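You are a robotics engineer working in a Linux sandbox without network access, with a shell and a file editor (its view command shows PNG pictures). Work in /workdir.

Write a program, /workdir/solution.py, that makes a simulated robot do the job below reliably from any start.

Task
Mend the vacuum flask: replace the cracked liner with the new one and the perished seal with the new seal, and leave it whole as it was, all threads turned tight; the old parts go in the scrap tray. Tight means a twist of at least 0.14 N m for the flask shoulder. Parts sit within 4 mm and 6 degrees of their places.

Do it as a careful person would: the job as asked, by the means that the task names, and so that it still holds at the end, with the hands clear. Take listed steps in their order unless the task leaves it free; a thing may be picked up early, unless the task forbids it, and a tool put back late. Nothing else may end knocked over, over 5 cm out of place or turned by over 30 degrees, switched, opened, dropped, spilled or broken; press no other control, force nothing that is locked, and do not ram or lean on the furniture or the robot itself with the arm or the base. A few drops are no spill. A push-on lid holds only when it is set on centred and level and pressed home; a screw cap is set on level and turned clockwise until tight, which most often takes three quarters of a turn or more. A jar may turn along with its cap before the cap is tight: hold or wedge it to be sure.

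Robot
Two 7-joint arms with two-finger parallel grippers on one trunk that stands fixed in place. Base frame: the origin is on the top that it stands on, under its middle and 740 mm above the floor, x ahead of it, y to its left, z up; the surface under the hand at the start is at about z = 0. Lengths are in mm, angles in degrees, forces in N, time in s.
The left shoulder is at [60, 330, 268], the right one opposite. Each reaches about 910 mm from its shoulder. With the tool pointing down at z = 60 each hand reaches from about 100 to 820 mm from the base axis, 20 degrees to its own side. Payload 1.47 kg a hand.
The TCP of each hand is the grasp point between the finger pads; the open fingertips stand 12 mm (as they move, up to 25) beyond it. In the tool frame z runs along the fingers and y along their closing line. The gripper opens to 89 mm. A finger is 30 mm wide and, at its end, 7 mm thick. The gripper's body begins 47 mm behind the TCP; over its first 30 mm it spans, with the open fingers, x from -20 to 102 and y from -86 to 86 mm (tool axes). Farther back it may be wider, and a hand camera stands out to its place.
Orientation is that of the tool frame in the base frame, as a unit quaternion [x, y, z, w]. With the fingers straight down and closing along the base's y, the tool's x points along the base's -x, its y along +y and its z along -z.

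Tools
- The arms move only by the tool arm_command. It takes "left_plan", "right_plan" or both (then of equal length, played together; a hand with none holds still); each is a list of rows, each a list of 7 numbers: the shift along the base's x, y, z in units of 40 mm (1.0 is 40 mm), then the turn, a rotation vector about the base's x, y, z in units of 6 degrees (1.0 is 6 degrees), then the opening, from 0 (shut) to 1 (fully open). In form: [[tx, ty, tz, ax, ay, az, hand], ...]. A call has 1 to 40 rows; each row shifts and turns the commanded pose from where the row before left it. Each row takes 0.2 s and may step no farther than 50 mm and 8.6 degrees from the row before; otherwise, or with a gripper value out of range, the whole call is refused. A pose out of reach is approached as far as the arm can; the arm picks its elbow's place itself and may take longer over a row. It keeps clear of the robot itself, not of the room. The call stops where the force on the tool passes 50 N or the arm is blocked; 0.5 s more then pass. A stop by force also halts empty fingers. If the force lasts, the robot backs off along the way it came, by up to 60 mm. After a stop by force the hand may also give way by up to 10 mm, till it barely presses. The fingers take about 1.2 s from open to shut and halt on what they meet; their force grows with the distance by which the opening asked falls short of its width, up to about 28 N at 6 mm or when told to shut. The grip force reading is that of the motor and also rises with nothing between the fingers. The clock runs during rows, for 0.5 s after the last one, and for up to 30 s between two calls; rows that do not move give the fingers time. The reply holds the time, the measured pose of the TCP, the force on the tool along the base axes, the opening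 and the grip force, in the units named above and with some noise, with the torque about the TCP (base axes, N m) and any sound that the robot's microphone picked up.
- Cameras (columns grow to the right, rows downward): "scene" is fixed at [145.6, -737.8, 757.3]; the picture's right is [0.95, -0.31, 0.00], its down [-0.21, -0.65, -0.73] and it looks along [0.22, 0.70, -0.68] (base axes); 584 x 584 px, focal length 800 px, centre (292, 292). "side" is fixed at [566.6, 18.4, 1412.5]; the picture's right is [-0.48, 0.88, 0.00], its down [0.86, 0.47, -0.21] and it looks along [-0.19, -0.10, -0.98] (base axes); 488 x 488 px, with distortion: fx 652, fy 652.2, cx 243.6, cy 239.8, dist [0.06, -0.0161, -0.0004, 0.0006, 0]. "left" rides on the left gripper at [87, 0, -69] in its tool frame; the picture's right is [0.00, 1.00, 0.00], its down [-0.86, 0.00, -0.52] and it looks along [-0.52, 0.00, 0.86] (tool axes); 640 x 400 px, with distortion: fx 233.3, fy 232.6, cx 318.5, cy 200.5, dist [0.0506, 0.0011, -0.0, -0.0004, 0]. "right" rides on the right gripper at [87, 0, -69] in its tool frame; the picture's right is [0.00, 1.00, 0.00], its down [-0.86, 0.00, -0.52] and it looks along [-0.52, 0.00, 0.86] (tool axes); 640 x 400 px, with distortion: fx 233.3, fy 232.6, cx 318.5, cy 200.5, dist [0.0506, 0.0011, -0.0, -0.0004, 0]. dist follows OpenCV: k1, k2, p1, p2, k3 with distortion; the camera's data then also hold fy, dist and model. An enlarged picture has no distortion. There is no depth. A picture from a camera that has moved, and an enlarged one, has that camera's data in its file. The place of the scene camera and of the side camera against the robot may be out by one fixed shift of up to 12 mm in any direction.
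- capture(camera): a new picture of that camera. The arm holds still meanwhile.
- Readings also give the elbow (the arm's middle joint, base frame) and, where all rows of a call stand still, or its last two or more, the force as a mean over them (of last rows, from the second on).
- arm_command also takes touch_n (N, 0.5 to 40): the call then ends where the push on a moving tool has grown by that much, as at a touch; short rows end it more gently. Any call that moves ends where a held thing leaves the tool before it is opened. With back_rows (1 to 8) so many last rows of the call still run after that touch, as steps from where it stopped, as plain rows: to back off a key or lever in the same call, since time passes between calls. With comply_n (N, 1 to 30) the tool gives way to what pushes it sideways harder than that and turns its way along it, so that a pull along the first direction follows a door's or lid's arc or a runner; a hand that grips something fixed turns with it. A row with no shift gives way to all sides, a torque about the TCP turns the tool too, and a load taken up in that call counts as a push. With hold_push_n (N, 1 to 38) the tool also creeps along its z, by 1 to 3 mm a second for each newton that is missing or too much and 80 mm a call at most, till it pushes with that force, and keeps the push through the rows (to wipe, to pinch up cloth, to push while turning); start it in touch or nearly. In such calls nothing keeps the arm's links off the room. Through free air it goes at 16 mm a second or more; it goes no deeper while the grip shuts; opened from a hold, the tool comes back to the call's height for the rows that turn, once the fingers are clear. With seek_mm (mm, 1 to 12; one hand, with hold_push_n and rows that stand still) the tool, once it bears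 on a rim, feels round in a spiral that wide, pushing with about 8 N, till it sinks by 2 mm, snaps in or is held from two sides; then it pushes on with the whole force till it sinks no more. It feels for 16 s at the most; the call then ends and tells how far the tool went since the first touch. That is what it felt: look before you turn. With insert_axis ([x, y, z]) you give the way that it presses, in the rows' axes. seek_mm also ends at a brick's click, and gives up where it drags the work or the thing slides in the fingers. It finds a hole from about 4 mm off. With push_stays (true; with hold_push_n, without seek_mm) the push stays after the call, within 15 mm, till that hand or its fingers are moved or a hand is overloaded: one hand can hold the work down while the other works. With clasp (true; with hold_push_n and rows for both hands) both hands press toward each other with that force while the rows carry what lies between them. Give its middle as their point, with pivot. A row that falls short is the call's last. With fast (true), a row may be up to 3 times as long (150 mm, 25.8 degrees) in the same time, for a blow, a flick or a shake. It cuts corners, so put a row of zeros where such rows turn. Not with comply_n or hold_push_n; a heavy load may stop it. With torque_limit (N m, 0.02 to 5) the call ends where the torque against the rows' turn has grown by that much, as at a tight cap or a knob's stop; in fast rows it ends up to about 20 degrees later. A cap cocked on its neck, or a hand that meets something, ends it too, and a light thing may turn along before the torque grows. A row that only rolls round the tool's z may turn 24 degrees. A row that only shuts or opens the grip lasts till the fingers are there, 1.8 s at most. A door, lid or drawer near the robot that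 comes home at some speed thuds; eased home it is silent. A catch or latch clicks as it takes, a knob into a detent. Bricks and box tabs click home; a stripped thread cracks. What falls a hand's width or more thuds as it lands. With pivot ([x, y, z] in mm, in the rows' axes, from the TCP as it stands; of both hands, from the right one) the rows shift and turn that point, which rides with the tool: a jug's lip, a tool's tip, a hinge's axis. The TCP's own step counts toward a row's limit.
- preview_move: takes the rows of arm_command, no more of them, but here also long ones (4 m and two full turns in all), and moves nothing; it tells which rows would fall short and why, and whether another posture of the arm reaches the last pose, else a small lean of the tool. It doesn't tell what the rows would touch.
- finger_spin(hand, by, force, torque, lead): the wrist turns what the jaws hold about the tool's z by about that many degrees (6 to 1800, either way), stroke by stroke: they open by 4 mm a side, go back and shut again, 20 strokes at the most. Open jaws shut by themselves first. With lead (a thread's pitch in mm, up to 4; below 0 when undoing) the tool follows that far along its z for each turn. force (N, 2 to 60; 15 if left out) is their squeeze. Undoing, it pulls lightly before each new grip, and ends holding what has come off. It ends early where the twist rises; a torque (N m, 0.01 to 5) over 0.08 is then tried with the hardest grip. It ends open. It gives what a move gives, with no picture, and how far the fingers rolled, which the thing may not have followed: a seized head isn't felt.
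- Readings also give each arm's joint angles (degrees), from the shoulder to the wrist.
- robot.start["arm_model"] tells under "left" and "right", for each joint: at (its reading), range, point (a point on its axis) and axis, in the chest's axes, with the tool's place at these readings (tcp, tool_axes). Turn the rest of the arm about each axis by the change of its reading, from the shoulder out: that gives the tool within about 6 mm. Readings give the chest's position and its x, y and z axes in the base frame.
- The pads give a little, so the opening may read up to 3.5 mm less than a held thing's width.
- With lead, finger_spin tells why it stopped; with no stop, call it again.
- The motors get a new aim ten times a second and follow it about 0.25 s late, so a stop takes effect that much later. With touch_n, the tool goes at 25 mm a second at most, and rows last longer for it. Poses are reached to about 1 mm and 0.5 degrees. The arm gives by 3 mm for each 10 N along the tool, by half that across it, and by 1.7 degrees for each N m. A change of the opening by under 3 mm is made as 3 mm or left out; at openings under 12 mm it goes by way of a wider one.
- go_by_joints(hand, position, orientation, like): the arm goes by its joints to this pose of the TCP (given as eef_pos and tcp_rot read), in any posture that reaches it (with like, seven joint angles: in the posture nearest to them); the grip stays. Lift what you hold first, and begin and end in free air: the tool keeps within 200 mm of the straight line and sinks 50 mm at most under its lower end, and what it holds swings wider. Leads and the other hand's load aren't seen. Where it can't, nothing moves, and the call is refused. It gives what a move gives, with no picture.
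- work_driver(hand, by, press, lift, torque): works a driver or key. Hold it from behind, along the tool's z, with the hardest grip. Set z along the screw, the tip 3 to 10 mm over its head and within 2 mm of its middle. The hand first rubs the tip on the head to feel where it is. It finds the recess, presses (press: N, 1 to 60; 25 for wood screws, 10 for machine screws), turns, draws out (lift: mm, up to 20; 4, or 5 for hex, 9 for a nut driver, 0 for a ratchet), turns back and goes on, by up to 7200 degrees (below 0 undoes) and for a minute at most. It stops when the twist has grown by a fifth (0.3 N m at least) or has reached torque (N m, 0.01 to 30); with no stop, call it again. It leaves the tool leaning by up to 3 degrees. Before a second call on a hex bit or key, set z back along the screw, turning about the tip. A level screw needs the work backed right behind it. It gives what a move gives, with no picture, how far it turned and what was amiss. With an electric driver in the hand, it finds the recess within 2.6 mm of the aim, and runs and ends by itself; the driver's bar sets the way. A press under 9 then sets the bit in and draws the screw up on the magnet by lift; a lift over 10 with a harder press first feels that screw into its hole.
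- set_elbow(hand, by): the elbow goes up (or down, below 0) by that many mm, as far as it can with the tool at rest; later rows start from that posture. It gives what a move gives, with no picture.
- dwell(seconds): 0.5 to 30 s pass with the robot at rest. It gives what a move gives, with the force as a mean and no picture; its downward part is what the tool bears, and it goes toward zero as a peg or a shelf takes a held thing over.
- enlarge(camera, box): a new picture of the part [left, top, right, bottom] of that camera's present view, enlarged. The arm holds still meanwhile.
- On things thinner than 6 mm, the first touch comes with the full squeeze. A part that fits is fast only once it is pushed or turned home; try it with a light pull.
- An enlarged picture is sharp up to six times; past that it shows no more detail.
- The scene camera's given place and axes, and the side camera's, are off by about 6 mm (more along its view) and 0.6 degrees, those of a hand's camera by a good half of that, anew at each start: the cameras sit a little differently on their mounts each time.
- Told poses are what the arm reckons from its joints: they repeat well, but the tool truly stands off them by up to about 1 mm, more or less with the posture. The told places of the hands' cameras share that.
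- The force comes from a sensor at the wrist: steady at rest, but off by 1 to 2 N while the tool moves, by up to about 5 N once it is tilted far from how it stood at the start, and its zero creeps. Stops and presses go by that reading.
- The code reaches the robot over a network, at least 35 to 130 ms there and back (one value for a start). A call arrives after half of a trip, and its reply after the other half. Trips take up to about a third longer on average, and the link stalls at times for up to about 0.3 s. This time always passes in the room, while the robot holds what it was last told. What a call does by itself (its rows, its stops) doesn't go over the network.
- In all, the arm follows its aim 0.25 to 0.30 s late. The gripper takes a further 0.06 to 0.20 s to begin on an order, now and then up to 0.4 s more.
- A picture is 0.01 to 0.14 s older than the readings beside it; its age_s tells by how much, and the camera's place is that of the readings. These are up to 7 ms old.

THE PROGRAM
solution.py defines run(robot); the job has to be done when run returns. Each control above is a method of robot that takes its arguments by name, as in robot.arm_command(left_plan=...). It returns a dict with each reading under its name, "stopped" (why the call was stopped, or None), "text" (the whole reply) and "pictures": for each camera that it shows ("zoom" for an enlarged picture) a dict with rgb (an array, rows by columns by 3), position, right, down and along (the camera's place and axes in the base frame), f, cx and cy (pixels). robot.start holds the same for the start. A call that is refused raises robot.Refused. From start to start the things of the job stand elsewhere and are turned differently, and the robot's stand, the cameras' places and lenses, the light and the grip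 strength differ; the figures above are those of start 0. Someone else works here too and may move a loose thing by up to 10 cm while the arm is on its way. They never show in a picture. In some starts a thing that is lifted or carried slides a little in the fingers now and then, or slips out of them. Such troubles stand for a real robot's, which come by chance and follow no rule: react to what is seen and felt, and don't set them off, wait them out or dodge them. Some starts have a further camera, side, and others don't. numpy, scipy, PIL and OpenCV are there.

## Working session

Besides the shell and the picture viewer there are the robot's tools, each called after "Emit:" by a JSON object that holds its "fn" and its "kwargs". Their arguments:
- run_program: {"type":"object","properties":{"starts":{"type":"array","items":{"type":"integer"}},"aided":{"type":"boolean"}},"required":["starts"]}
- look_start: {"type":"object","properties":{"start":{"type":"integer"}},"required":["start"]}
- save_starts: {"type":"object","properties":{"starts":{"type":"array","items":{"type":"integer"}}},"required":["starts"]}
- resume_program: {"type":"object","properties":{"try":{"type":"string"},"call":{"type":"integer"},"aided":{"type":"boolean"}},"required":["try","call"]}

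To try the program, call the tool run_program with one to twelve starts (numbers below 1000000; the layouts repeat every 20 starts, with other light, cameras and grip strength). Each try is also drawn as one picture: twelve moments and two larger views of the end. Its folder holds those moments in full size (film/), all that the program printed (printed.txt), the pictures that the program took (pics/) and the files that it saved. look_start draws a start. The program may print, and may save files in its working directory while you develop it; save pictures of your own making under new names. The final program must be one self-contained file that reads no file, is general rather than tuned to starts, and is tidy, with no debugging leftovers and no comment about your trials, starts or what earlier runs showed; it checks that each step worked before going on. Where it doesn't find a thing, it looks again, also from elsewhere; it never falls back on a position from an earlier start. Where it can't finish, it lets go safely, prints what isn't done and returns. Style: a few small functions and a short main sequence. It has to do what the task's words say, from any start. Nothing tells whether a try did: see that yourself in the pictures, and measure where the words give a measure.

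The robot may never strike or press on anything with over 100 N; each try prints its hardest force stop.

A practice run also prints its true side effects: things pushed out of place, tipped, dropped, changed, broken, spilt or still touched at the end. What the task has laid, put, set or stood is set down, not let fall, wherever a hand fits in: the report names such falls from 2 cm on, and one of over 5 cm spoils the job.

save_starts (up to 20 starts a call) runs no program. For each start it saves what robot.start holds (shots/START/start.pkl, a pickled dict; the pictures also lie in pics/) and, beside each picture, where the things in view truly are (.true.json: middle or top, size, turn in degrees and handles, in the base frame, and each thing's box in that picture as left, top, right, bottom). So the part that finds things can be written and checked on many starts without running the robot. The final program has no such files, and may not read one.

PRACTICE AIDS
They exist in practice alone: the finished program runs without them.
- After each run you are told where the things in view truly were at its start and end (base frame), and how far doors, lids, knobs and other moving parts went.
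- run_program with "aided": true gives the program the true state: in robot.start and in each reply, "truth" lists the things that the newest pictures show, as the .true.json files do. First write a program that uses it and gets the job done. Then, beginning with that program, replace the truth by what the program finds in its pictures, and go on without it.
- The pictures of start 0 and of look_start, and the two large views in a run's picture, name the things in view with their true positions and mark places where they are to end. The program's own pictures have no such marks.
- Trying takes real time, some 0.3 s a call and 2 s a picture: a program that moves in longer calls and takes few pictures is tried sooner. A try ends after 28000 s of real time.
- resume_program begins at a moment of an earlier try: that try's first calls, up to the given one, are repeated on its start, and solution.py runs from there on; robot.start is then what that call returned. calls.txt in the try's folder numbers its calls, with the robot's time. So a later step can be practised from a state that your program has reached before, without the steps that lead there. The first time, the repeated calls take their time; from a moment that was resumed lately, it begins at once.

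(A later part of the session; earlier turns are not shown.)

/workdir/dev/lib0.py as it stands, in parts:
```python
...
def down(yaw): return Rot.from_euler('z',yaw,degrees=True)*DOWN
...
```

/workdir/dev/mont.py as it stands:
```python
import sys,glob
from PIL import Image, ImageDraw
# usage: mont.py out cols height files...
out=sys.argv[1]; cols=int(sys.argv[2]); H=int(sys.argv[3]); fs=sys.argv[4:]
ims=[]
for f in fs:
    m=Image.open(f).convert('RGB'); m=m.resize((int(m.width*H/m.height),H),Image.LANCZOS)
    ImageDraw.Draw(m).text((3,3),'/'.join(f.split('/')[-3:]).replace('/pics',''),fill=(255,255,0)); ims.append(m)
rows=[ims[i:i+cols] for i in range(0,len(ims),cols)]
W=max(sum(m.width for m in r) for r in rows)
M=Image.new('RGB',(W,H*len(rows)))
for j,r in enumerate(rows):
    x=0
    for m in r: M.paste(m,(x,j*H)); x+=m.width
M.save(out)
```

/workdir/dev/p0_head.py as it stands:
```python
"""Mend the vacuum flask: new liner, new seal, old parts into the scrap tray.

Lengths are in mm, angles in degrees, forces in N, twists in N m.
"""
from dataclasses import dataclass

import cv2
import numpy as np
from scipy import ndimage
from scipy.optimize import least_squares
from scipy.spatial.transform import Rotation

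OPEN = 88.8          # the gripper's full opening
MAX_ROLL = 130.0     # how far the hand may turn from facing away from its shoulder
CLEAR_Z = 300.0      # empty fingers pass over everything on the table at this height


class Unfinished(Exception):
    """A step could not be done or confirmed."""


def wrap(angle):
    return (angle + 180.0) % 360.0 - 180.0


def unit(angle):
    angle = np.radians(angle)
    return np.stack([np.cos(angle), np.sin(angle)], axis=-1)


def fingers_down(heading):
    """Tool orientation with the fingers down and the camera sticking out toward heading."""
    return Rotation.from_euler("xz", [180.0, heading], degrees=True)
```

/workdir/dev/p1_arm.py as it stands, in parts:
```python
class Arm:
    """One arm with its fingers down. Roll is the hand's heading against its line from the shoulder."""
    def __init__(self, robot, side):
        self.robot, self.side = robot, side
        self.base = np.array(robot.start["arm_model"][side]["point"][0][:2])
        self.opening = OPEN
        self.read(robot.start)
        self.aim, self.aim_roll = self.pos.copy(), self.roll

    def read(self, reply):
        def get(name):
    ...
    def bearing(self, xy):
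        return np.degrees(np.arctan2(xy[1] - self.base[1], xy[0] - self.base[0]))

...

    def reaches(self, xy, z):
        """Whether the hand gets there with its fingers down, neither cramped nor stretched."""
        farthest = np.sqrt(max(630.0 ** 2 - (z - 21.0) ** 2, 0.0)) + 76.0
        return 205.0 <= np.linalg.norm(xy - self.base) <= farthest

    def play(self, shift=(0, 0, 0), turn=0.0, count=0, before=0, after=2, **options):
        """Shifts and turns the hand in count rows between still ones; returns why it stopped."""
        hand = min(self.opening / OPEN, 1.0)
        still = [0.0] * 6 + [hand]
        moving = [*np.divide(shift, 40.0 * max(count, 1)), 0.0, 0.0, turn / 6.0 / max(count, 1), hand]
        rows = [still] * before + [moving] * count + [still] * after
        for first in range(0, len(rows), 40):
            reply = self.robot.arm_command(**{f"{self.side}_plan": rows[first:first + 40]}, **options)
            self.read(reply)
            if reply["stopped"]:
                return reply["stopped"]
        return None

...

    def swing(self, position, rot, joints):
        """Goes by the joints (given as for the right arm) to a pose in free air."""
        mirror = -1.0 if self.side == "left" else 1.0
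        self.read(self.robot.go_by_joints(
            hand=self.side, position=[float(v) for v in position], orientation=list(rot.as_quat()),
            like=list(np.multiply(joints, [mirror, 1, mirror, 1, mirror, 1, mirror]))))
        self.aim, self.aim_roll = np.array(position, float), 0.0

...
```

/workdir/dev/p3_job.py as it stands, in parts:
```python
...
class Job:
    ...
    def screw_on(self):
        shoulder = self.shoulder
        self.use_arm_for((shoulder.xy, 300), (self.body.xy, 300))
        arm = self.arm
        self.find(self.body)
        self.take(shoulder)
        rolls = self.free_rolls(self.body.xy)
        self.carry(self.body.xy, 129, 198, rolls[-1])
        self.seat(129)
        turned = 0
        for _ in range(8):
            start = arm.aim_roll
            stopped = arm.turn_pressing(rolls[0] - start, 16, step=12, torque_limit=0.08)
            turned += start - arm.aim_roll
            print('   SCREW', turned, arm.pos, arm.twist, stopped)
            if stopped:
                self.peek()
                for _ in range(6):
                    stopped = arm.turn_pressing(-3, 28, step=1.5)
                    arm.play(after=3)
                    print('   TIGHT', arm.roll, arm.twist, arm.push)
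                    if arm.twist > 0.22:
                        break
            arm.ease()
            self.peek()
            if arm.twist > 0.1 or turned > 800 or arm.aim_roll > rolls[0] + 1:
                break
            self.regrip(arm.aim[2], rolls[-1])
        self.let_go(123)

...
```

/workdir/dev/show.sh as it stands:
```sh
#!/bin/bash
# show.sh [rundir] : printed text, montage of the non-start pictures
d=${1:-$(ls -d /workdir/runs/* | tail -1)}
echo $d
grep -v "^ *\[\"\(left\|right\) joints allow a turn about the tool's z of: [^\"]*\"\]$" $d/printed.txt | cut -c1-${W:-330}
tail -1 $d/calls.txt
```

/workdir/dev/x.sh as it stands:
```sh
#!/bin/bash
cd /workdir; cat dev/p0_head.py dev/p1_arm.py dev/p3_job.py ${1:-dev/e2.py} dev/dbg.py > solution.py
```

```bash
cd /workdir; python3 - <<'E'
s=open('dev/p1_arm.py').read()
s=s.replace("""        self.aim, self.aim_roll = self.pos.copy(), self.roll

    def read""","""        self.resync()

    def read""")
s=s.replace('''    def reaches(''','''    def resync(self):
        """Takes the measured pose for the commanded one, as the robot does after a stop."""
        self.aim, self.aim_roll = self.pos.copy(), self.roll
        plumb = fingers_down(self.bearing(self.pos) + self.roll)
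        self.righting = (plumb * self.rot.inv()).as_rotvec(degrees=True)

    def reaches(''')
i=s.index('    def play('); j=s.index('    def swing(')
s=s[:i]+'''    def row(self, shift=(0, 0, 0), turn=(0, 0, 0)):
        return [*np.divide(shift, 40.0), *np.divide(turn, 6.0), min(self.opening / OPEN, 1.0)]

    def play(self, rows, **options):
        """Runs the rows; returns why they were stopped, or None."""
        for first in range(0, len(rows), 40):
            reply = self.robot.arm_command(**{f"{self.side}_plan": rows[first:first + 40]}, **options)
            self.read(reply)
            if reply["stopped"]:
                return reply["stopped"]
        return None

    def grip(self, opening):
        self.opening = opening
        self.play([self.row()] * 3)

    def go(self, xy=None, z=None, roll=None, step=40.0):
        """A straight move through free air; the heading stays unless a roll is given."""
        goal = np.r_[self.aim[:2] if xy is None else xy, self.aim[2] if z is None else z]
        swept = self.bearing(goal) - self.bearing(self.aim)
        roll = self.aim_roll - swept if roll is None else roll
        shift, turn = goal - self.aim, roll + swept - self.aim_roll
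        count = int(max(np.linalg.norm(shift) / step, abs(turn) / (8.4 if shift.any() else 23.0))) + 1
        rows = [self.row(turn=self.righting)] if self.righting.any() else []
        rows += [self.row(shift / count, (0, 0, turn / count))] * count
        stopped = self.play(rows + [self.row()])
        self.aim, self.aim_roll, self.righting = goal, roll, np.zeros(3)
        if stopped or np.linalg.norm(self.pos - goal) > 5.0:
            self.resync()
            raise Unfinished(f"the {self.side} hand was stopped on its way: {stopped}")

    def lower(self, z, touch=3.0, step=5.0):
        """Goes straight down to z; returns True if it touched something on the way."""
        count = int(abs(z - self.aim[2]) / step) + 1
        rows = [self.row((0, 0, (z - self.aim[2]) / count))] * count
        stopped = self.play(rows + [self.row()], touch_n=touch)
        self.aim[2] = self.pos[2] if stopped else z
        return bool(stopped)

    def lift(self, by, step=10.0):
        count = int(abs(by) / step) + 1
        self.aim[2] += by
        if self.play([self.row((0, 0, by / count))] * count + [self.row()] * 3):
            self.resync()

    def turn_pressing(self, by, push, step=20.0, **options):
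        """Turns (counter-clockwise from above) while pressing down; returns why it stopped."""
        count = int(abs(by) / step) + 1
        rows = [self.row()] * 4 + [self.row(turn=(0, 0, by / count))] * count
        stopped = self.play(rows, hold_push_n=push, **options)
        self.aim_roll += by
        if stopped:
            self.resync()
        return stopped

    def ease(self):
        """Stops pressing down."""
        self.play([self.row()] * 8, hold_push_n=1)
        self.aim[2] = self.pos[2]

'''+s[j:]
s=s.replace("self.aim, self.aim_roll = np.array(position, float), 0.0","self.aim, self.aim_roll, self.righting = np.array(position, float), 0.0, np.zeros(3)")
open('dev/p1_arm.py','w').write(s)
s=open('dev/p3_job.py').read()
s=s.replace("arm.play(after=3)","arm.play([arm.row()] * 3)")
open('dev/p3_job.py','w').write(s)
E
cat > dev/e2.py <<'E'
def tr(arm,*names):
    arm.robot.capture(camera=arm.side)
    print('   >>',arm.pos,arm.width,arm.squeeze,[(n,arm.robot.T[n]['centre'],arm.robot.T[n]['size'],arm.robot.T[n]['foot_top_z'],arm.robot.T[n]['tilt'],arm.robot.T[n]['yaw']) for n in names if n in arm.robot.now])
def run(robot):
    arm=Arm(robot,'right'); arm.opening=64
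    n='new seal'
    tr(arm,n)
    for ask,z in ((41.3,24.5),(40,24.5),(38,24.5),(35,25),(30,25)):
        c=np.array(robot.T[n]['centre'][:2],float)
        arm.go(c,40); arm.lower(z)
        arm.grip(ask)
        print('ASK',ask,arm.width,arm.squeeze)
        arm.lift(15,step=5); tr(arm,n)
        arm.lift(60,step=30); arm.lift(-60,step=30); robot.dwell(seconds=3); tr(arm,n)
        robot.enlarge(camera='right',box=[192,180,448,340])
        arm.lift(-12,step=4)
        arm.grip(64); tr(arm,n)
E
dev/x.sh; sed -n 158,161p runs/021_start1/calls.txt
```

```text
158 235.9 s arm_command
159 238.0 s arm_command
160 238.1 s capture
161 238.2 s enlarge
```

Emit:
{"fn": "resume_program", "kwargs": {"try": "021_start1", "call": 159, "aided": true}}

```text
start 1: the program ran to its end; ended at 334 s after 66 calls; force stops 0; side effects: none; picture: runs/022_start1/film.png
truly, at the start (base frame, mm): flask body middle [233.0, -90.0, 68.0], turned -86.0 degrees; new liner middle [427.0, -298.0, 96.0], turned -123.0 degrees; new seal middle [451.0, -11.0, 6.0], turned 118.0 degrees; flask cover middle [231.0, -65.0, 207.0], turned -86.0 degrees; flask shoulder middle [231.0, -65.0, 166.0], turned -86.0 degrees; scrap tray top [383.0, 250.0, 4.0], turned 90.0 degrees; liner carton middle [427.0, -298.0, 25.0], turned -123.0 degrees
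truly, at the end (base frame, mm): flask body middle [244.0, -84.0, 68.0], turned -64.0 degrees; new liner middle [235.0, -62.0, 103.0], turned -71.0 degrees; new seal middle [450.0, -6.0, 6.0], turned 114.0 degrees; pouring ring middle [382.0, -146.0, 88.0], turned 126.0 degrees; cork stopper middle [381.0, -146.0, 84.0], turned 127.0 degrees; flask cover middle [150.0, 75.0, 36.0], turned -136.0 degrees; flask shoulder middle [382.0, -146.0, 43.0], turned 126.0 degrees; cracked liner middle [334.0, 238.0, 97.0], turned -57.0 degrees; scrap tray top [383.0, 250.0, 4.0], turned 90.0 degrees; scrap tray middle [383.0, 250.0, 18.0], turned -90.0 degrees; liner carton middle [427.0, -298.0, 25.0], turned -123.0 degrees; flask leaflet middle [642.0, 250.0, 133.0], turned -98.0 degrees
)]
  50 r enlarge 
  51  312.0 r 7  p=[451.5, -6.2, 35.8] h=159 F=[-5.47, -2.2, 13.97] M=[-0.24, 0.19, -0.02] w=36.3 g=2.5 j=[57, 26, -18, 119, 12, 37, -128]
  52  314.4 r 3  p=[451.8, -6.4, 36.1] h=159 F=[-0.02, 0.08, 0.25] M=[-0.02, 0.0, 0.01] w=64.0 g=0.0 j=[57, 25, -18, 119, 12, 37, -128]
  53 r capture 
   >> [451.8  -6.4  36.1] 64.0 0.0 [('new seal', [451.0, -7.0, 6.0], [44.0, 44.0, 12.0], [0.0, 12.0], 0, 114.0)]
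  54  315.5 r 2  p=[451.4, -6.8, 41.5] h=159 F=[0.2, 0.3, 0.1] M=[-0.05, 0.02, 0.01] w=64.0 g=0.1 j=[57, 25, -18, 120, 12, 38, -128]
  55  317.2 r 5 {'touch_n': 3.0} p=[451.3, -6.7, 25.8] h=159 F=[0.0, 0.2, 0.1] M=[-0.04, 0.0, 0.0] w=64.0 g=0.0 j=[56, 27, -17, 120, 13, 36, -128]
  56  319.2 r 3  p=[451.3, -6.7, 26.1] h=159 F=[0.1, -0.19, 1.1] M=[0.06, 0.0, 0.02] w=31.3 g=2.0 j=[56, 27, -17, 120, 13, 36, -128]
ASK 30 31.3 2.0
  57  321.3 r 7  p=[450.8, -6.4, 41.0] h=159 F=[0.13, 0.23, 0.15] M=[-0.05, 0.0, -0.01] w=30.0 g=0.1 j=[57, 25, -17, 120, 12, 38, -128]
  58 r capture 
   >> [450.8  -6.4  41. ] 30.0 0.1 [('new seal', [450.0, -6.0, 6.0], [44.0, 44.0, 12.0], [0.0, 12.0], 0, 114.0)]
  59  323.2 r 6  p=[451.2, -6.8, 101.1] h=159 F=[-0.11, -0.17, 0.23] M=[0.0, 0.0, 0.01] w=30.0 g=0.0 j=[57, 18, -18, 118, 7, 46, -125]
  60  325.1 r 6  p=[450.7, -6.7, 40.9] h=159 F=[0.22, 0.24, -0.17] M=[-0.01, 0.0, 0.01] w=30.0 g=0.1 j=[57, 25, -18, 120, 12, 38, -128]
  61  328.7 r dwell {'seconds': 3} p=[450.8, -6.7, 41.0] h=159 F=[0.06, 0.16, -0.07] M=[-0.01, -0.01, 0.01] w=30.0 g=0.0 j=[57, 25, -18, 120, 12, 38, -128]
  62 r capture 
   >> [450.7  -6.7  40.9] 30.0 0.1 [('new seal', [450.0, -6.0, 6.0], [44.0, 44.0, 12.0], [0.0, 12.0], 0, 114.0)]
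  63 r enlarge 
  64  331.1 r 7  p=[451.7, -5.5, 36.3] h=159 F=[-5.85, -4.1, 15.3] M=[-0.26, 0.19, 0.02] w=31.9 g=3.6 j=[57, 26, -17, 119, 12, 38, -128]
  65  333.8 r 3  p=[451.7, -5.7, 36.8] h=159 F=[0.22, 0.15, 0.24] M=[-0.03, 0.03, 0.02] w=64.0 g=0.1 j=[57, 25, -17, 119, 12, 38, -128]
  66 r capture 
   >> [451.7  -5.7  36.8] 64.0 0.1 [('new seal', [450.0, -6.0, 6.0], [44.0, 44.0, 12.0], [0.0, 12.0], 0, 114.0)]
FINAL {'flask body': ([244.0, -84.0, 68.0], -64.0, 0), 'new liner': ([235.0, -62.0, 103.0], -71.0, 0), 'new seal': ([450.0, -6.0, 6.0], 114.0, 0), 'flask cover': ([150.0, 75.0, 36.0], -136.0, 0), 'flask shoulder': ([382.0, -146.0, 43.0], 126.0, 0), 'scrap tray': ([383.0, 250.0, 18.0], -90.0, 0), 'liner carton': ([427.0, -298.0, 25.0], -123.0, 0), 'flask leaflet': ([642.0, 250.0, 133.0], -98.0, 0)}
REAL 63
```

```bash
cd /workdir; W=200 dev/show.sh | grep  ">>\|ASK\|STOP"; d=$(ls -d runs/* | tail -1); python3 dev/mont.py v/a.png 3 300 $d/pics/*zoom.png
```

```text
   >> [451.9  -7.2  71.8] 88.8 0.0 [('new seal', [451.0, -11.0, 6.0], [44.0, 44.0, 12.0], [0.0, 12.0], 0, 118.0)]
ASK 41.3 41.6 1.6
   >> [451.1 -10.5  39.8] 42.0 1.7 [('new seal', [451.0, -10.0, 16.0], [44.0, 44.0, 12.0], [10.0, 22.0], 0, 116.0)]
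   >> [450.8 -10.9  39.8] 40.7 0.0 [('new seal', [450.0, -10.0, 6.0], [44.0, 44.0, 12.0], [0.0, 12.0], 0, 116.0)]
   >> [451.5 -10.   33.7] 64.5 0.1 [('new seal', [450.0, -10.0, 6.0], [44.0, 44.0, 12.0], [0.0, 12.0], 0, 116.0)]
ASK 40 40.7 0.7
   >> [450.1  -9.5  40.2] 41.2 0.0 [('new seal', [450.0, -9.0, 15.0], [44.0, 44.0, 12.0], [9.0, 21.0], 0, 114.0)]
   >> [449.9  -9.7  40.4] 39.9 0.0 [('new seal', [450.0, -9.0, 6.0], [44.0, 44.0, 12.0], [0.0, 12.0], 0, 114.0)]
   >> [450.3  -8.5  34.5] 64.5 0.1 [('new seal', [450.0, -9.0, 6.0], [44.0, 44.0, 12.0], [0.0, 12.0], 0, 114.0)]
ASK 38 39.3 1.7
   >> [450.3  -8.2  40.5] 39.3 1.5 [('new seal', [450.0, -8.0, 15.0], [44.0, 44.0, 12.0], [9.0, 21.0], 0, 114.0)]
   >> [450.3  -8.5  40.2] 38.0 0.1 [('new seal', [450.0, -8.0, 6.0], [44.0, 44.0, 12.0], [0.0, 12.0], 0, 114.0)]
   >> [450.6  -7.5  35.2] 64.5 0.0 [('new seal', [451.0, -8.0, 6.0], [44.0, 44.0, 12.0], [0.0, 12.0], 0, 114.0)]
ASK 35 36.3 2.0
   >> [451.   -7.7  41.1] 35.3 0.1 [('new seal', [451.0, -7.0, 6.0], [44.0, 44.0, 12.0], [0.0, 12.0], 0, 114.0)]
   >> [451.   -7.2  41. ] 35.3 0.1 [('new seal', [451.0, -7.0, 6.0], [44.0, 44.0, 12.0], [0.0, 12.0], 0, 114.0)]
   >> [451.8  -6.4  36.1] 64.0 0.0 [('new seal', [451.0, -7.0, 6.0], [44.0, 44.0, 12.0], [0.0, 12.0], 0, 114.0)]
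ASK 30 31.3 2.0
   >> [450.8  -6.4  41. ] 30.0 0.1 [('new seal', [450.0, -6.0, 6.0], [44.0, 44.0, 12.0], [0.0, 12.0], 0, 114.0)]
   >> [450.7  -6.7  40.9] 30.0 0.1 [('new seal', [450.0, -6.0, 6.0], [44.0, 44.0, 12.0], [0.0, 12.0], 0, 114.0)]
   >> [451.7  -5.7  36.8] 64.0 0.1 [('new seal', [450.0, -6.0, 6.0], [44.0, 44.0, 12.0], [0.0, 12.0], 0, 114.0)]
```

View /workdir/v/a.png

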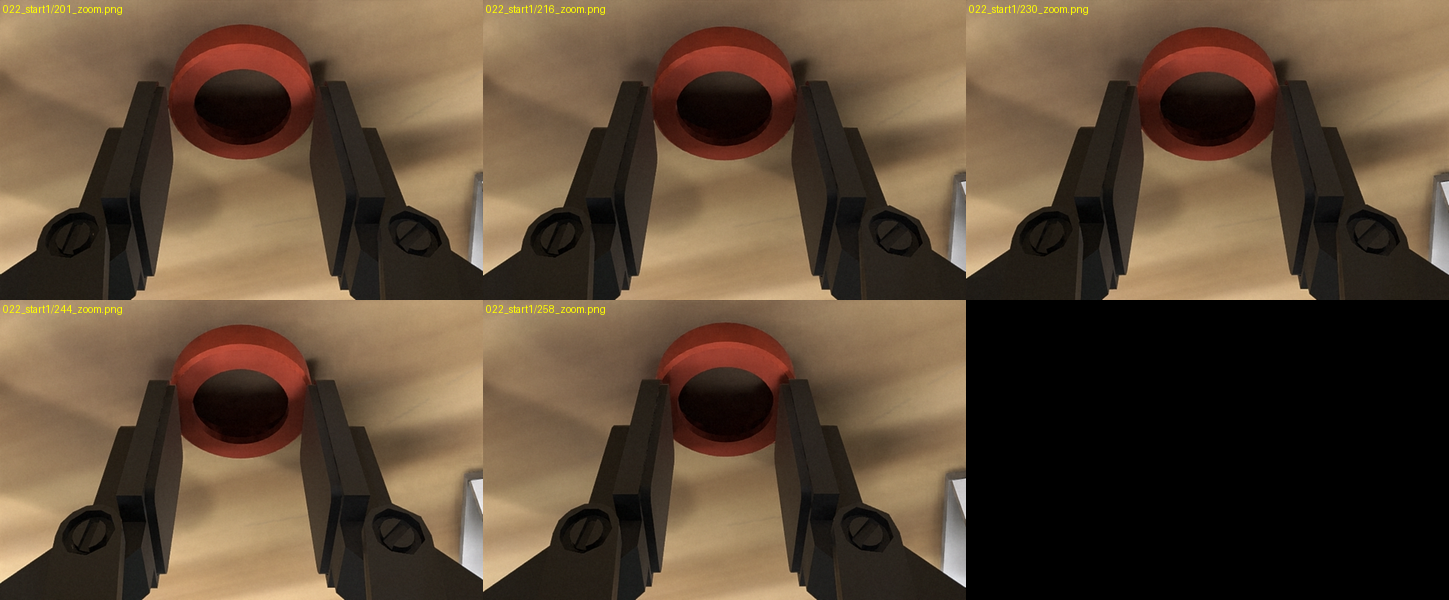

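```bash
cd /workdir; for r in 012 013 014; do sed -n '/^def run/,$p' runs/${r}_start0/solution.py; W=200 dev/show.sh runs/${r}_start0 | sed 's/q=\[[^]]*\]//; s/j=\[[^]]*\]//; s/M=\[[^]]*\]//' | head -50; done; python3 dev/mont.py v/a.png 4 250 runs/012_start0/pics/*zoom.png runs/013_start0/pics/*zoom.png runs/014_start0/pics/*zoom.png
```

```text
def run(robot):
    b=B(robot); h='left'
    c=np.array([346.3,-130.3,0.])
    b.op[h]=0.65
    b.grip(h,42.0/88.8)
    for i in range(5):
        rel(b,h,[0,0,2.5],tail=3,tag='pull'); b.cap('right'); pt(b,'cracked liner','perished seal')
    rel(b,h,[0,0,50],n=2,tail=3,tag='pull'); b.cap(h); pt(b,'cracked liner','perished seal')
    zoom_at(b,'right',c+[0,0,220],120)
    zoom_at(b,h,c+[0,0,250],80)
    b.move(h,[330,-160,400],aim(-60,35),tail=2)
    P=b.pos(h)+b.rot(h).apply([0,0,18])
    b.move('right',[430,-330,330],aim(120,-5),tail=2)
    zoom_at(b,'right',P,80); pt(b,'cracked liner','perished seal')
runs/012_start0
[grip] t=146.0 left p=[346.2, -130.3, 209.6]  F=[0.28, 0.01, 0.11]  w=43.2 g=2.6  stop=None
[pull] t=147.4 left p=[346.1, -130.3, 213.0]  F=[0.55, -0.2, -0.53]  w=43.2 g=2.0  stop=None
   T cracked liner [346.0, -130.0, 103.0] yaw -48.0 tilt 0 [10.0, 195.0]
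   T perished seal [346.0, -130.0, 194.0] yaw -48.0 tilt 2 [187.0, 201.0]
[pull] t=148.9 left p=[346.0, -130.2, 214.9]  F=[0.04, -0.02, -0.24]  w=42.8 g=2.3  stop=None
   T cracked liner [346.0, -130.0, 103.0] yaw -48.0 tilt 0 [10.0, 195.0]
   T perished seal [346.0, -130.0, 194.0] yaw -48.0 tilt 1 [188.0, 201.0]
[pull] t=150.4 left p=[345.9, -130.4, 217.9]  F=[0.16, 0.18, -0.44]  w=42.8 g=1.2  stop=None
   T cracked liner [346.0, -130.0, 103.0] yaw -48.0 tilt 0 [10.0, 195.0]
   T perished seal [346.0, -130.0, 195.0] yaw -47.0 tilt 1 [189.0, 202.0]
[pull] t=151.9 left p=[345.9, -130.3, 219.5]  F=[0.33, -0.02, 0.02]  w=42.8 g=1.7  stop=None
   T cracked liner [346.0, -130.0, 103.0] yaw -48.0 tilt 0 [10.0, 195.0]
   T perished seal [346.0, -130.0, 197.0] yaw -47.0 tilt 1 [191.0, 204.0]
[pull] t=153.3 left p=[345.9, -130.3, 222.5]  F=[0.32, -0.19, -0.53]  w=42.8 g=1.4  stop=None
   T cracked liner [346.0, -130.0, 103.0] yaw -48.0 tilt 0 [10.0, 195.0]
   T perished seal [346.0, -130.0, 200.0] yaw -47.0 tilt 1 [194.0, 207.0]
[pull] t=155.1 left p=[346.0, -130.6, 272.7]  F=[-0.14, -0.16, 0.01]  w=42.4 g=1.5  stop=None
   T cracked liner [346.0, -130.0, 103.0] yaw -48.0 tilt 0 [10.0, 195.0]
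   T perished seal [346.0, -130.0, 248.0] yaw -47.0 tilt 1 [241.0, 254.0]
[move] t=159.7 left p=[330.5, -159.3, 400.9]  F=[0.19, 0.0, -0.12]  w=42.0 g=0.0  stop=None
       ['heard: thud']
[move] t=161.9 right p=[429.6, -330.7, 330.7]  F=[-0.01, 1.12, 1.36]  w=88.8 g=0.1  stop=None
   T cracked liner [346.0, -130.0, 103.0] yaw -48.0 tilt 0 [10.0, 195.0]
   T perished seal [368.0, -294.0, 6.0] yaw 49.0 tilt 0 [0.0, 12.0]
159 162.1 s enlarge
def run(robot):
    b=B(robot); h='left'
    c=np.array([346.3,-130.3,0.])
    b.op[h]=0.65
    rel(b,h,[0,0,-10],tail=1)
    b.grip(h,41.0/88.8)
    for i in range(5):
        rel(b,h,[0,0,2.5],tail=3,tag='pull'); b.cap('right'); pt(b,'cracked liner','perished seal')
    rel(b,h,[0,0,50],n=2,tail=3,tag='pull'); b.cap(h); pt(b,'cracked liner','perished seal')
    P=b.pos(h)+b.rot(h).apply([0,0,10])
    zoom_at(b,h,P,70)
    for w in (38,35,32,29,26,32,38,41):
        b.grip(h,w/88.8,tag=str(w)); zoom_at(b,h,P,70); print(b.truth['perished seal'])
    b.call('dwell',seconds=10); b.cap(h);  pt(b,'perished seal')
runs/013_start0
[rel] t=145.4 left p=[346.8, -129.9, 199.7]  F=[0.1, 0.0, 0.0]  w=58.0 g=0.1  stop=None
[grip] t=147.5 left p=[346.6, -130.0, 199.6]  F=[0.3, -0.17, -0.07]  w=42.8 g=5.9  stop=None
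[pull] t=148.6 left p=[346.6, -130.2, 203.2]  F=[0.01, 0.21, 0.78]  w=39.6 g=19.9  stop=stopped in row 4
   T cracked liner [346.0, -130.0, 103.0] yaw -48.0 tilt 0 [10.0, 195.0]
   T perished seal [347.0, -130.0, 194.0] yaw -48.0 tilt 1 [188.0, 201.0]
[pull] t=150.1 left p=[346.4, -130.1, 205.2]  F=[0.21, -0.07, -2.28]  w=39.6 g=19.4  stop=None
   T cracked liner [346.0, -129.0, 104.0] yaw -47.0 tilt 1 [11.0, 198.0]
   T perished seal [347.0, -130.0, 196.0] yaw -47.0 tilt 1 [189.0, 203.0]
[pull] t=151.6 left p=[346.4, -130.2, 207.7]  F=[0.18, -0.36, -2.11]  w=39.2 g=19.3  stop=None
   T cracked liner [346.0, -129.0, 106.0] yaw -47.0 tilt 1 [13.0, 200.0]
   T perished seal [347.0, -130.0, 198.0] yaw -47.0 tilt 2 [191.0, 205.0]
[pull] t=153.1 left p=[346.3, -130.2, 209.7]  F=[0.39, -0.31, -2.08]  w=39.2 g=18.8  stop=None
   T cracked liner [346.0, -129.0, 108.0] yaw -46.0 tilt 1 [15.0, 202.0]
   T perished seal [347.0, -130.0, 200.0] yaw -46.0 tilt 2 [193.0, 207.0]
[pull] t=154.6 left p=[346.4, -130.4, 212.5]  F=[0.35, -0.24, -2.37]  w=38.8 g=18.3  stop=None
   T cracked liner [346.0, -128.0, 110.0] yaw -46.0 tilt 1 [17.0, 204.0]
   T perished seal [347.0, -131.0, 202.0] yaw -46.0 tilt 2 [195.0, 209.0]
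[pull] t=156.3 left p=[346.7, -130.5, 262.7]  F=[0.11, 0.04, -2.11]  w=39.6 g=19.0  stop=None
   T cracked liner [346.0, -128.0, 160.0] yaw -46.0 tilt 2 [67.0, 254.0]
   T perished seal [347.0, -131.0, 252.0] yaw -46.0 tilt 2 [245.0, 259.0]
[38] t=158.3 left p=[346.8, -130.6, 263.2]  F=[0.0, -0.1, -0.85]  w=38.0 g=0.1  stop=None
{'name': 'perished seal', 'centre': [347.0, -129.0, 192.0], 'size': [44.0, 44.0, 12.0], 'yaw': -43.0, 'tilt': 0, 'foot_top_z': [186.0, 198.0]}
[35] t=159.7 left p=[346.8, -130.5, 263.2]  F=[-0.11, -0.13, -0.56]  w=35.2 g=0.1  stop=None
{'name': 'perished seal', 'centre': [347.0, -129.0, 192.0], 'size': [44.0, 44.0, 12.0], 'yaw': -43.0, 'tilt': 0, 'foot_top_z': [186.0, 198.0]}
[32] t=161.1 left p=[346.9, -130.5, 263.2]  F=[-0.08, -0.13, -0.58]  w=32.0 g=0.0  stop=None
{'name': 'perished seal', 'centre': [347.0, -129.0, 192.0], 'size': [44.0, 44.0, 12.0], 'yaw': -43.0, 'tilt': 0, 'foot_top_z': [186.0, 198.0]}
[29] t=162.4 left p=[346.9, -130.5, 263.1]  F=[-0.09, -0.15, -0.59]  w=29.2 g=0.0  stop=None
{'name': 'perished seal', 'centre': [347.0, -129.0, 192.0], 'size': [44.0, 44.0, 12.0], 'yaw': -43.0, 'tilt': 0, 'foot_top_z': [186.0, 198.0]}
[26] t=163.8 left p=[346.9, -130.5, 263.1]  F=[-0.08, -0.16, -0.58]  w=26.0 g=0.0  stop=None
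{'name': 'perished seal', 'centre': [347.0, -129.0, 192.0], 'size': [44.0, 44.0, 12.0], 'yaw': -43.0, 'tilt': 0, 'foot_top_z': [186.0, 198.0]}
[32] t=165.4 left p=[346.9, -130.5, 263.1]  F=[-0.1, -0.21, -0.58]  w=32.0 g=0.1  stop=None
{'name': 'perished seal', 'centre': [347.0, -129.0, 192.0], 'size': [44.0, 44.0, 12.0], 'yaw': -43.0, 'tilt': 0, 'foot_top_z': [186.0, 198.0]}
[38] t=167.0 left p=[346.7, -130.3, 262.9]  F=[0.03, -0.12, -0.54]  w=38.0 g=0.1  stop=None
{'name': 'perished seal', 'centre': [347.0, -129.0, 192.0], 'size': [44.0, 44.0, 12.0], 'yaw': -43.0, 'tilt': 0, 'foot_top_z': [186.0, 198.0]}
[41] t=168.4 left p=[346.7, -130.3, 262.9]  F=[0.05, -0.12, -0.5]  w=41.2 g=0.1  stop=None
{'name': 'perished seal', 'centre': [347.0, -129.0, 192.0], 'size': [44.0, 44.0, 12.0], 'yaw': -43.0, 'tilt': 0, 'foot_top_z': [186.0, 198.0]}
   T perished seal [347.0, -129.0, 192.0] yaw -43.0 tilt 0 [186.0, 198.0]
180 179.3 s capture
def run(robot):
    b=B(robot); h='left'
    b.show=lambda *a,**k:None
    c=np.array([346.3,-130.3,0.])
    b.op[h]=0.65
    rel(b,h,[0,0,-10],tail=1)
    for w in (43.0,42.5,42.0):
        b.grip(h,w/88.8); st(b,h,f'grip{w}')
        b.call('dwell',seconds=1); st(b,h,'dwell')
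        rel(b,h,[0,0,6],n=3,tail=2); st(b,h,'up6')
        rel(b,h,[0,0,10],n=3,tail=2); st(b,h,'up16')
        b.call('dwell',seconds=4); st(b,h,'dwell')
        if w==42.0: break
        rel(b,h,[0,0,-12],n=4,tail=2); st(b,h,'down')
        b.grip(h,0.6); rel(b,h,[0,0,-4],tail=2); st(b,h,'open')
    b.grip(h,0); st(b,h,'shut'); zoom_at(b,h,b.pos(h)+[0,0,-10],70)
    b.call('dwell',seconds=4); st(b,h,'dwell')
    b.grip(h,42.3/88.8); st(b,h,'relax'); zoom_at(b,h,b.pos(h)+[0,0,-10],70)
    b.call('dwell',seconds=2); st(b,h,'dwell')
runs/014_start0
grip43.0 t=147.0 z=200.0 w=43.2 g=0.1 F=[0.22, 0.0, -0.07] seal=[347.0, -131.0, 192.0] tilt=0 rel=-8.0 liner=[346.0, -130.0, 103.0]
dwell    t=148.7 z=200.0 w=43.2 g=0.1 F=[0.21, 0.01, -0.13] seal=[347.0, -131.0, 192.0] tilt=0 rel=-8.0 liner=[346.0, -130.0, 103.0]
up6      t=150.4 z=205.6 w=43.2 g=0.0 F=[0.15, -0.18, -0.39] seal=[347.0, -131.0, 192.0] tilt=0 rel=-13.6 liner=[346.0, -130.0, 103.0]
up16     t=152.1 z=216.2 w=43.2 g=0.0 F=[0.23, -0.08, -0.04] seal=[347.0, -130.0, 192.0] tilt=0 rel=-24.2 liner=[346.0, -130.0, 103.0]
dwell    t=156.7 z=216.1 w=43.2 g=0.1 F=[0.13, -0.13, -0.16] seal=[347.0, -130.0, 192.0] tilt=0 rel=-24.1 liner=[346.0, -130.0, 103.0]
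down     t=158.6 z=204.1 w=43.2 g=0.0 F=[0.2, -0.13, -0.12] seal=[347.0, -131.0, 192.0] tilt=0 rel=-12.1 liner=[346.0, -130.0, 103.0]
open     t=161.3 z=199.8 w=53.2 g=0.1 F=[-0.01, -0.05, -0.1] seal=[347.0, -131.0, 192.0] tilt=0 rel=-7.8 liner=[346.0, -130.0, 103.0]
grip42.5 t=163.0 z=199.9 w=42.8 g=1.1 F=[-0.01, 0.1, -0.01] seal=[347.0, -131.0, 192.0] tilt=0 rel=-7.9 liner=[346.0, -130.0, 103.0]
dwell    t=164.7 z=199.9 w=42.8 g=0.8 F=[0.0, 0.07, 0.07] seal=[347.0, -131.0, 192.0] tilt=0 rel=-7.9 liner=[346.0, -130.0, 103.0]
up6      t=166.4 z=206.4 w=42.4 g=0.7 F=[-0.04, -0.25, -0.47] seal=[347.0, -130.0, 197.0] tilt=2 rel=-9.4 liner=[346.0, -130.0, 103.0]
up16     t=168.1 z=215.8 w=42.4 g=0.8 F=[0.06, -0.45, -0.23] seal=[347.0, -130.0, 207.0] tilt=2 rel=-8.8 liner=[346.0, -130.0, 103.0]
dwell    t=172.7 z=215.7 w=42.4 g=0.5 F=[0.1, -0.55, -0.29] seal=[347.0, -130.0, 207.0] tilt=2 rel=-8.7 liner=[346.0, -130.0, 103.0]
down     t=174.6 z=204.0 w=43.2 g=3.0 F=[0.05, -0.21, -0.24] seal=[347.0, -131.0, 194.0] tilt=6 rel=-10.0 liner=[346.0, -130.0, 103.0]
open     t=177.5 z=199.9 w=52.8 g=0.1 F=[0.32, -0.31, -0.25] seal=[347.0, -130.0, 192.0] tilt=0 rel=-7.9 liner=[346.0, -130.0, 103.0]
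grip42.0 t=179.0 z=199.9 w=42.8 g=1.2 F=[0.4, -0.28, -0.2] seal=[347.0, -131.0, 192.0] tilt=0 rel=-7.9 liner=[346.0, -130.0, 103.0]
dwell    t=180.7 z=199.9 w=42.8 g=2.2 F=[0.45, -0.23, -0.18] seal=[347.0, -131.0, 192.0] tilt=0 rel=-7.9 liner=[346.0, -130.0, 103.0]
up6      t=182.4 z=205.7 w=42.8 g=1.9 F=[0.26, -0.21, -0.64] seal=[347.0, -130.0, 194.0] tilt=1 rel=-11.7 liner=[346.0, -130.0, 103.0]
up16     t=184.1 z=216.3 w=42.4 g=1.1 F=[-0.08, -0.33, -0.48] seal=[347.0, -130.0, 202.0] tilt=0 rel=-14.3 liner=[346.0, -130.0, 103.0]
dwell    t=188.7 z=216.2 w=42.4 g=0.4 F=[-0.03, -0.19, -0.55] seal=[347.0, -130.0, 202.0] tilt=0 rel=-14.2 liner=[346.0, -130.0, 103.0]
shut     t=191.2 z=221.2 w=20.4 g=27.6 F=[-0.01, 0.27, 2.36] seal=[347.0, -134.0, 202.0] tilt=0 rel=-19.2 liner=[347.0, -132.0, 103.0]
dwell    t=196.1 z=221.2 w=20.4 g=27.7 F=[0.21, -0.13, -0.2] seal=[347.0, -133.0, 202.0] tilt=0 rel=-19.2 liner=[347.0, -133.0, 103.0]
relax    t=197.8 z=221.2 w=42.8 g=0.0 F=[0.23, -0.09, -0.25] seal=[347.0, -134.0, 192.0] tilt=0 rel=-29.2 liner=[347.0, -133.0, 103.0]
dwell    t=200.6 z=221.1 w=42.8 g=0.0 F=[0.27, -0.06, -0.31] seal=[347.0, -134.0, 192.0] tilt=0 rel=-29.1 liner=[347.0, -133.0, 103.0]
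191 200.7 s capture
```

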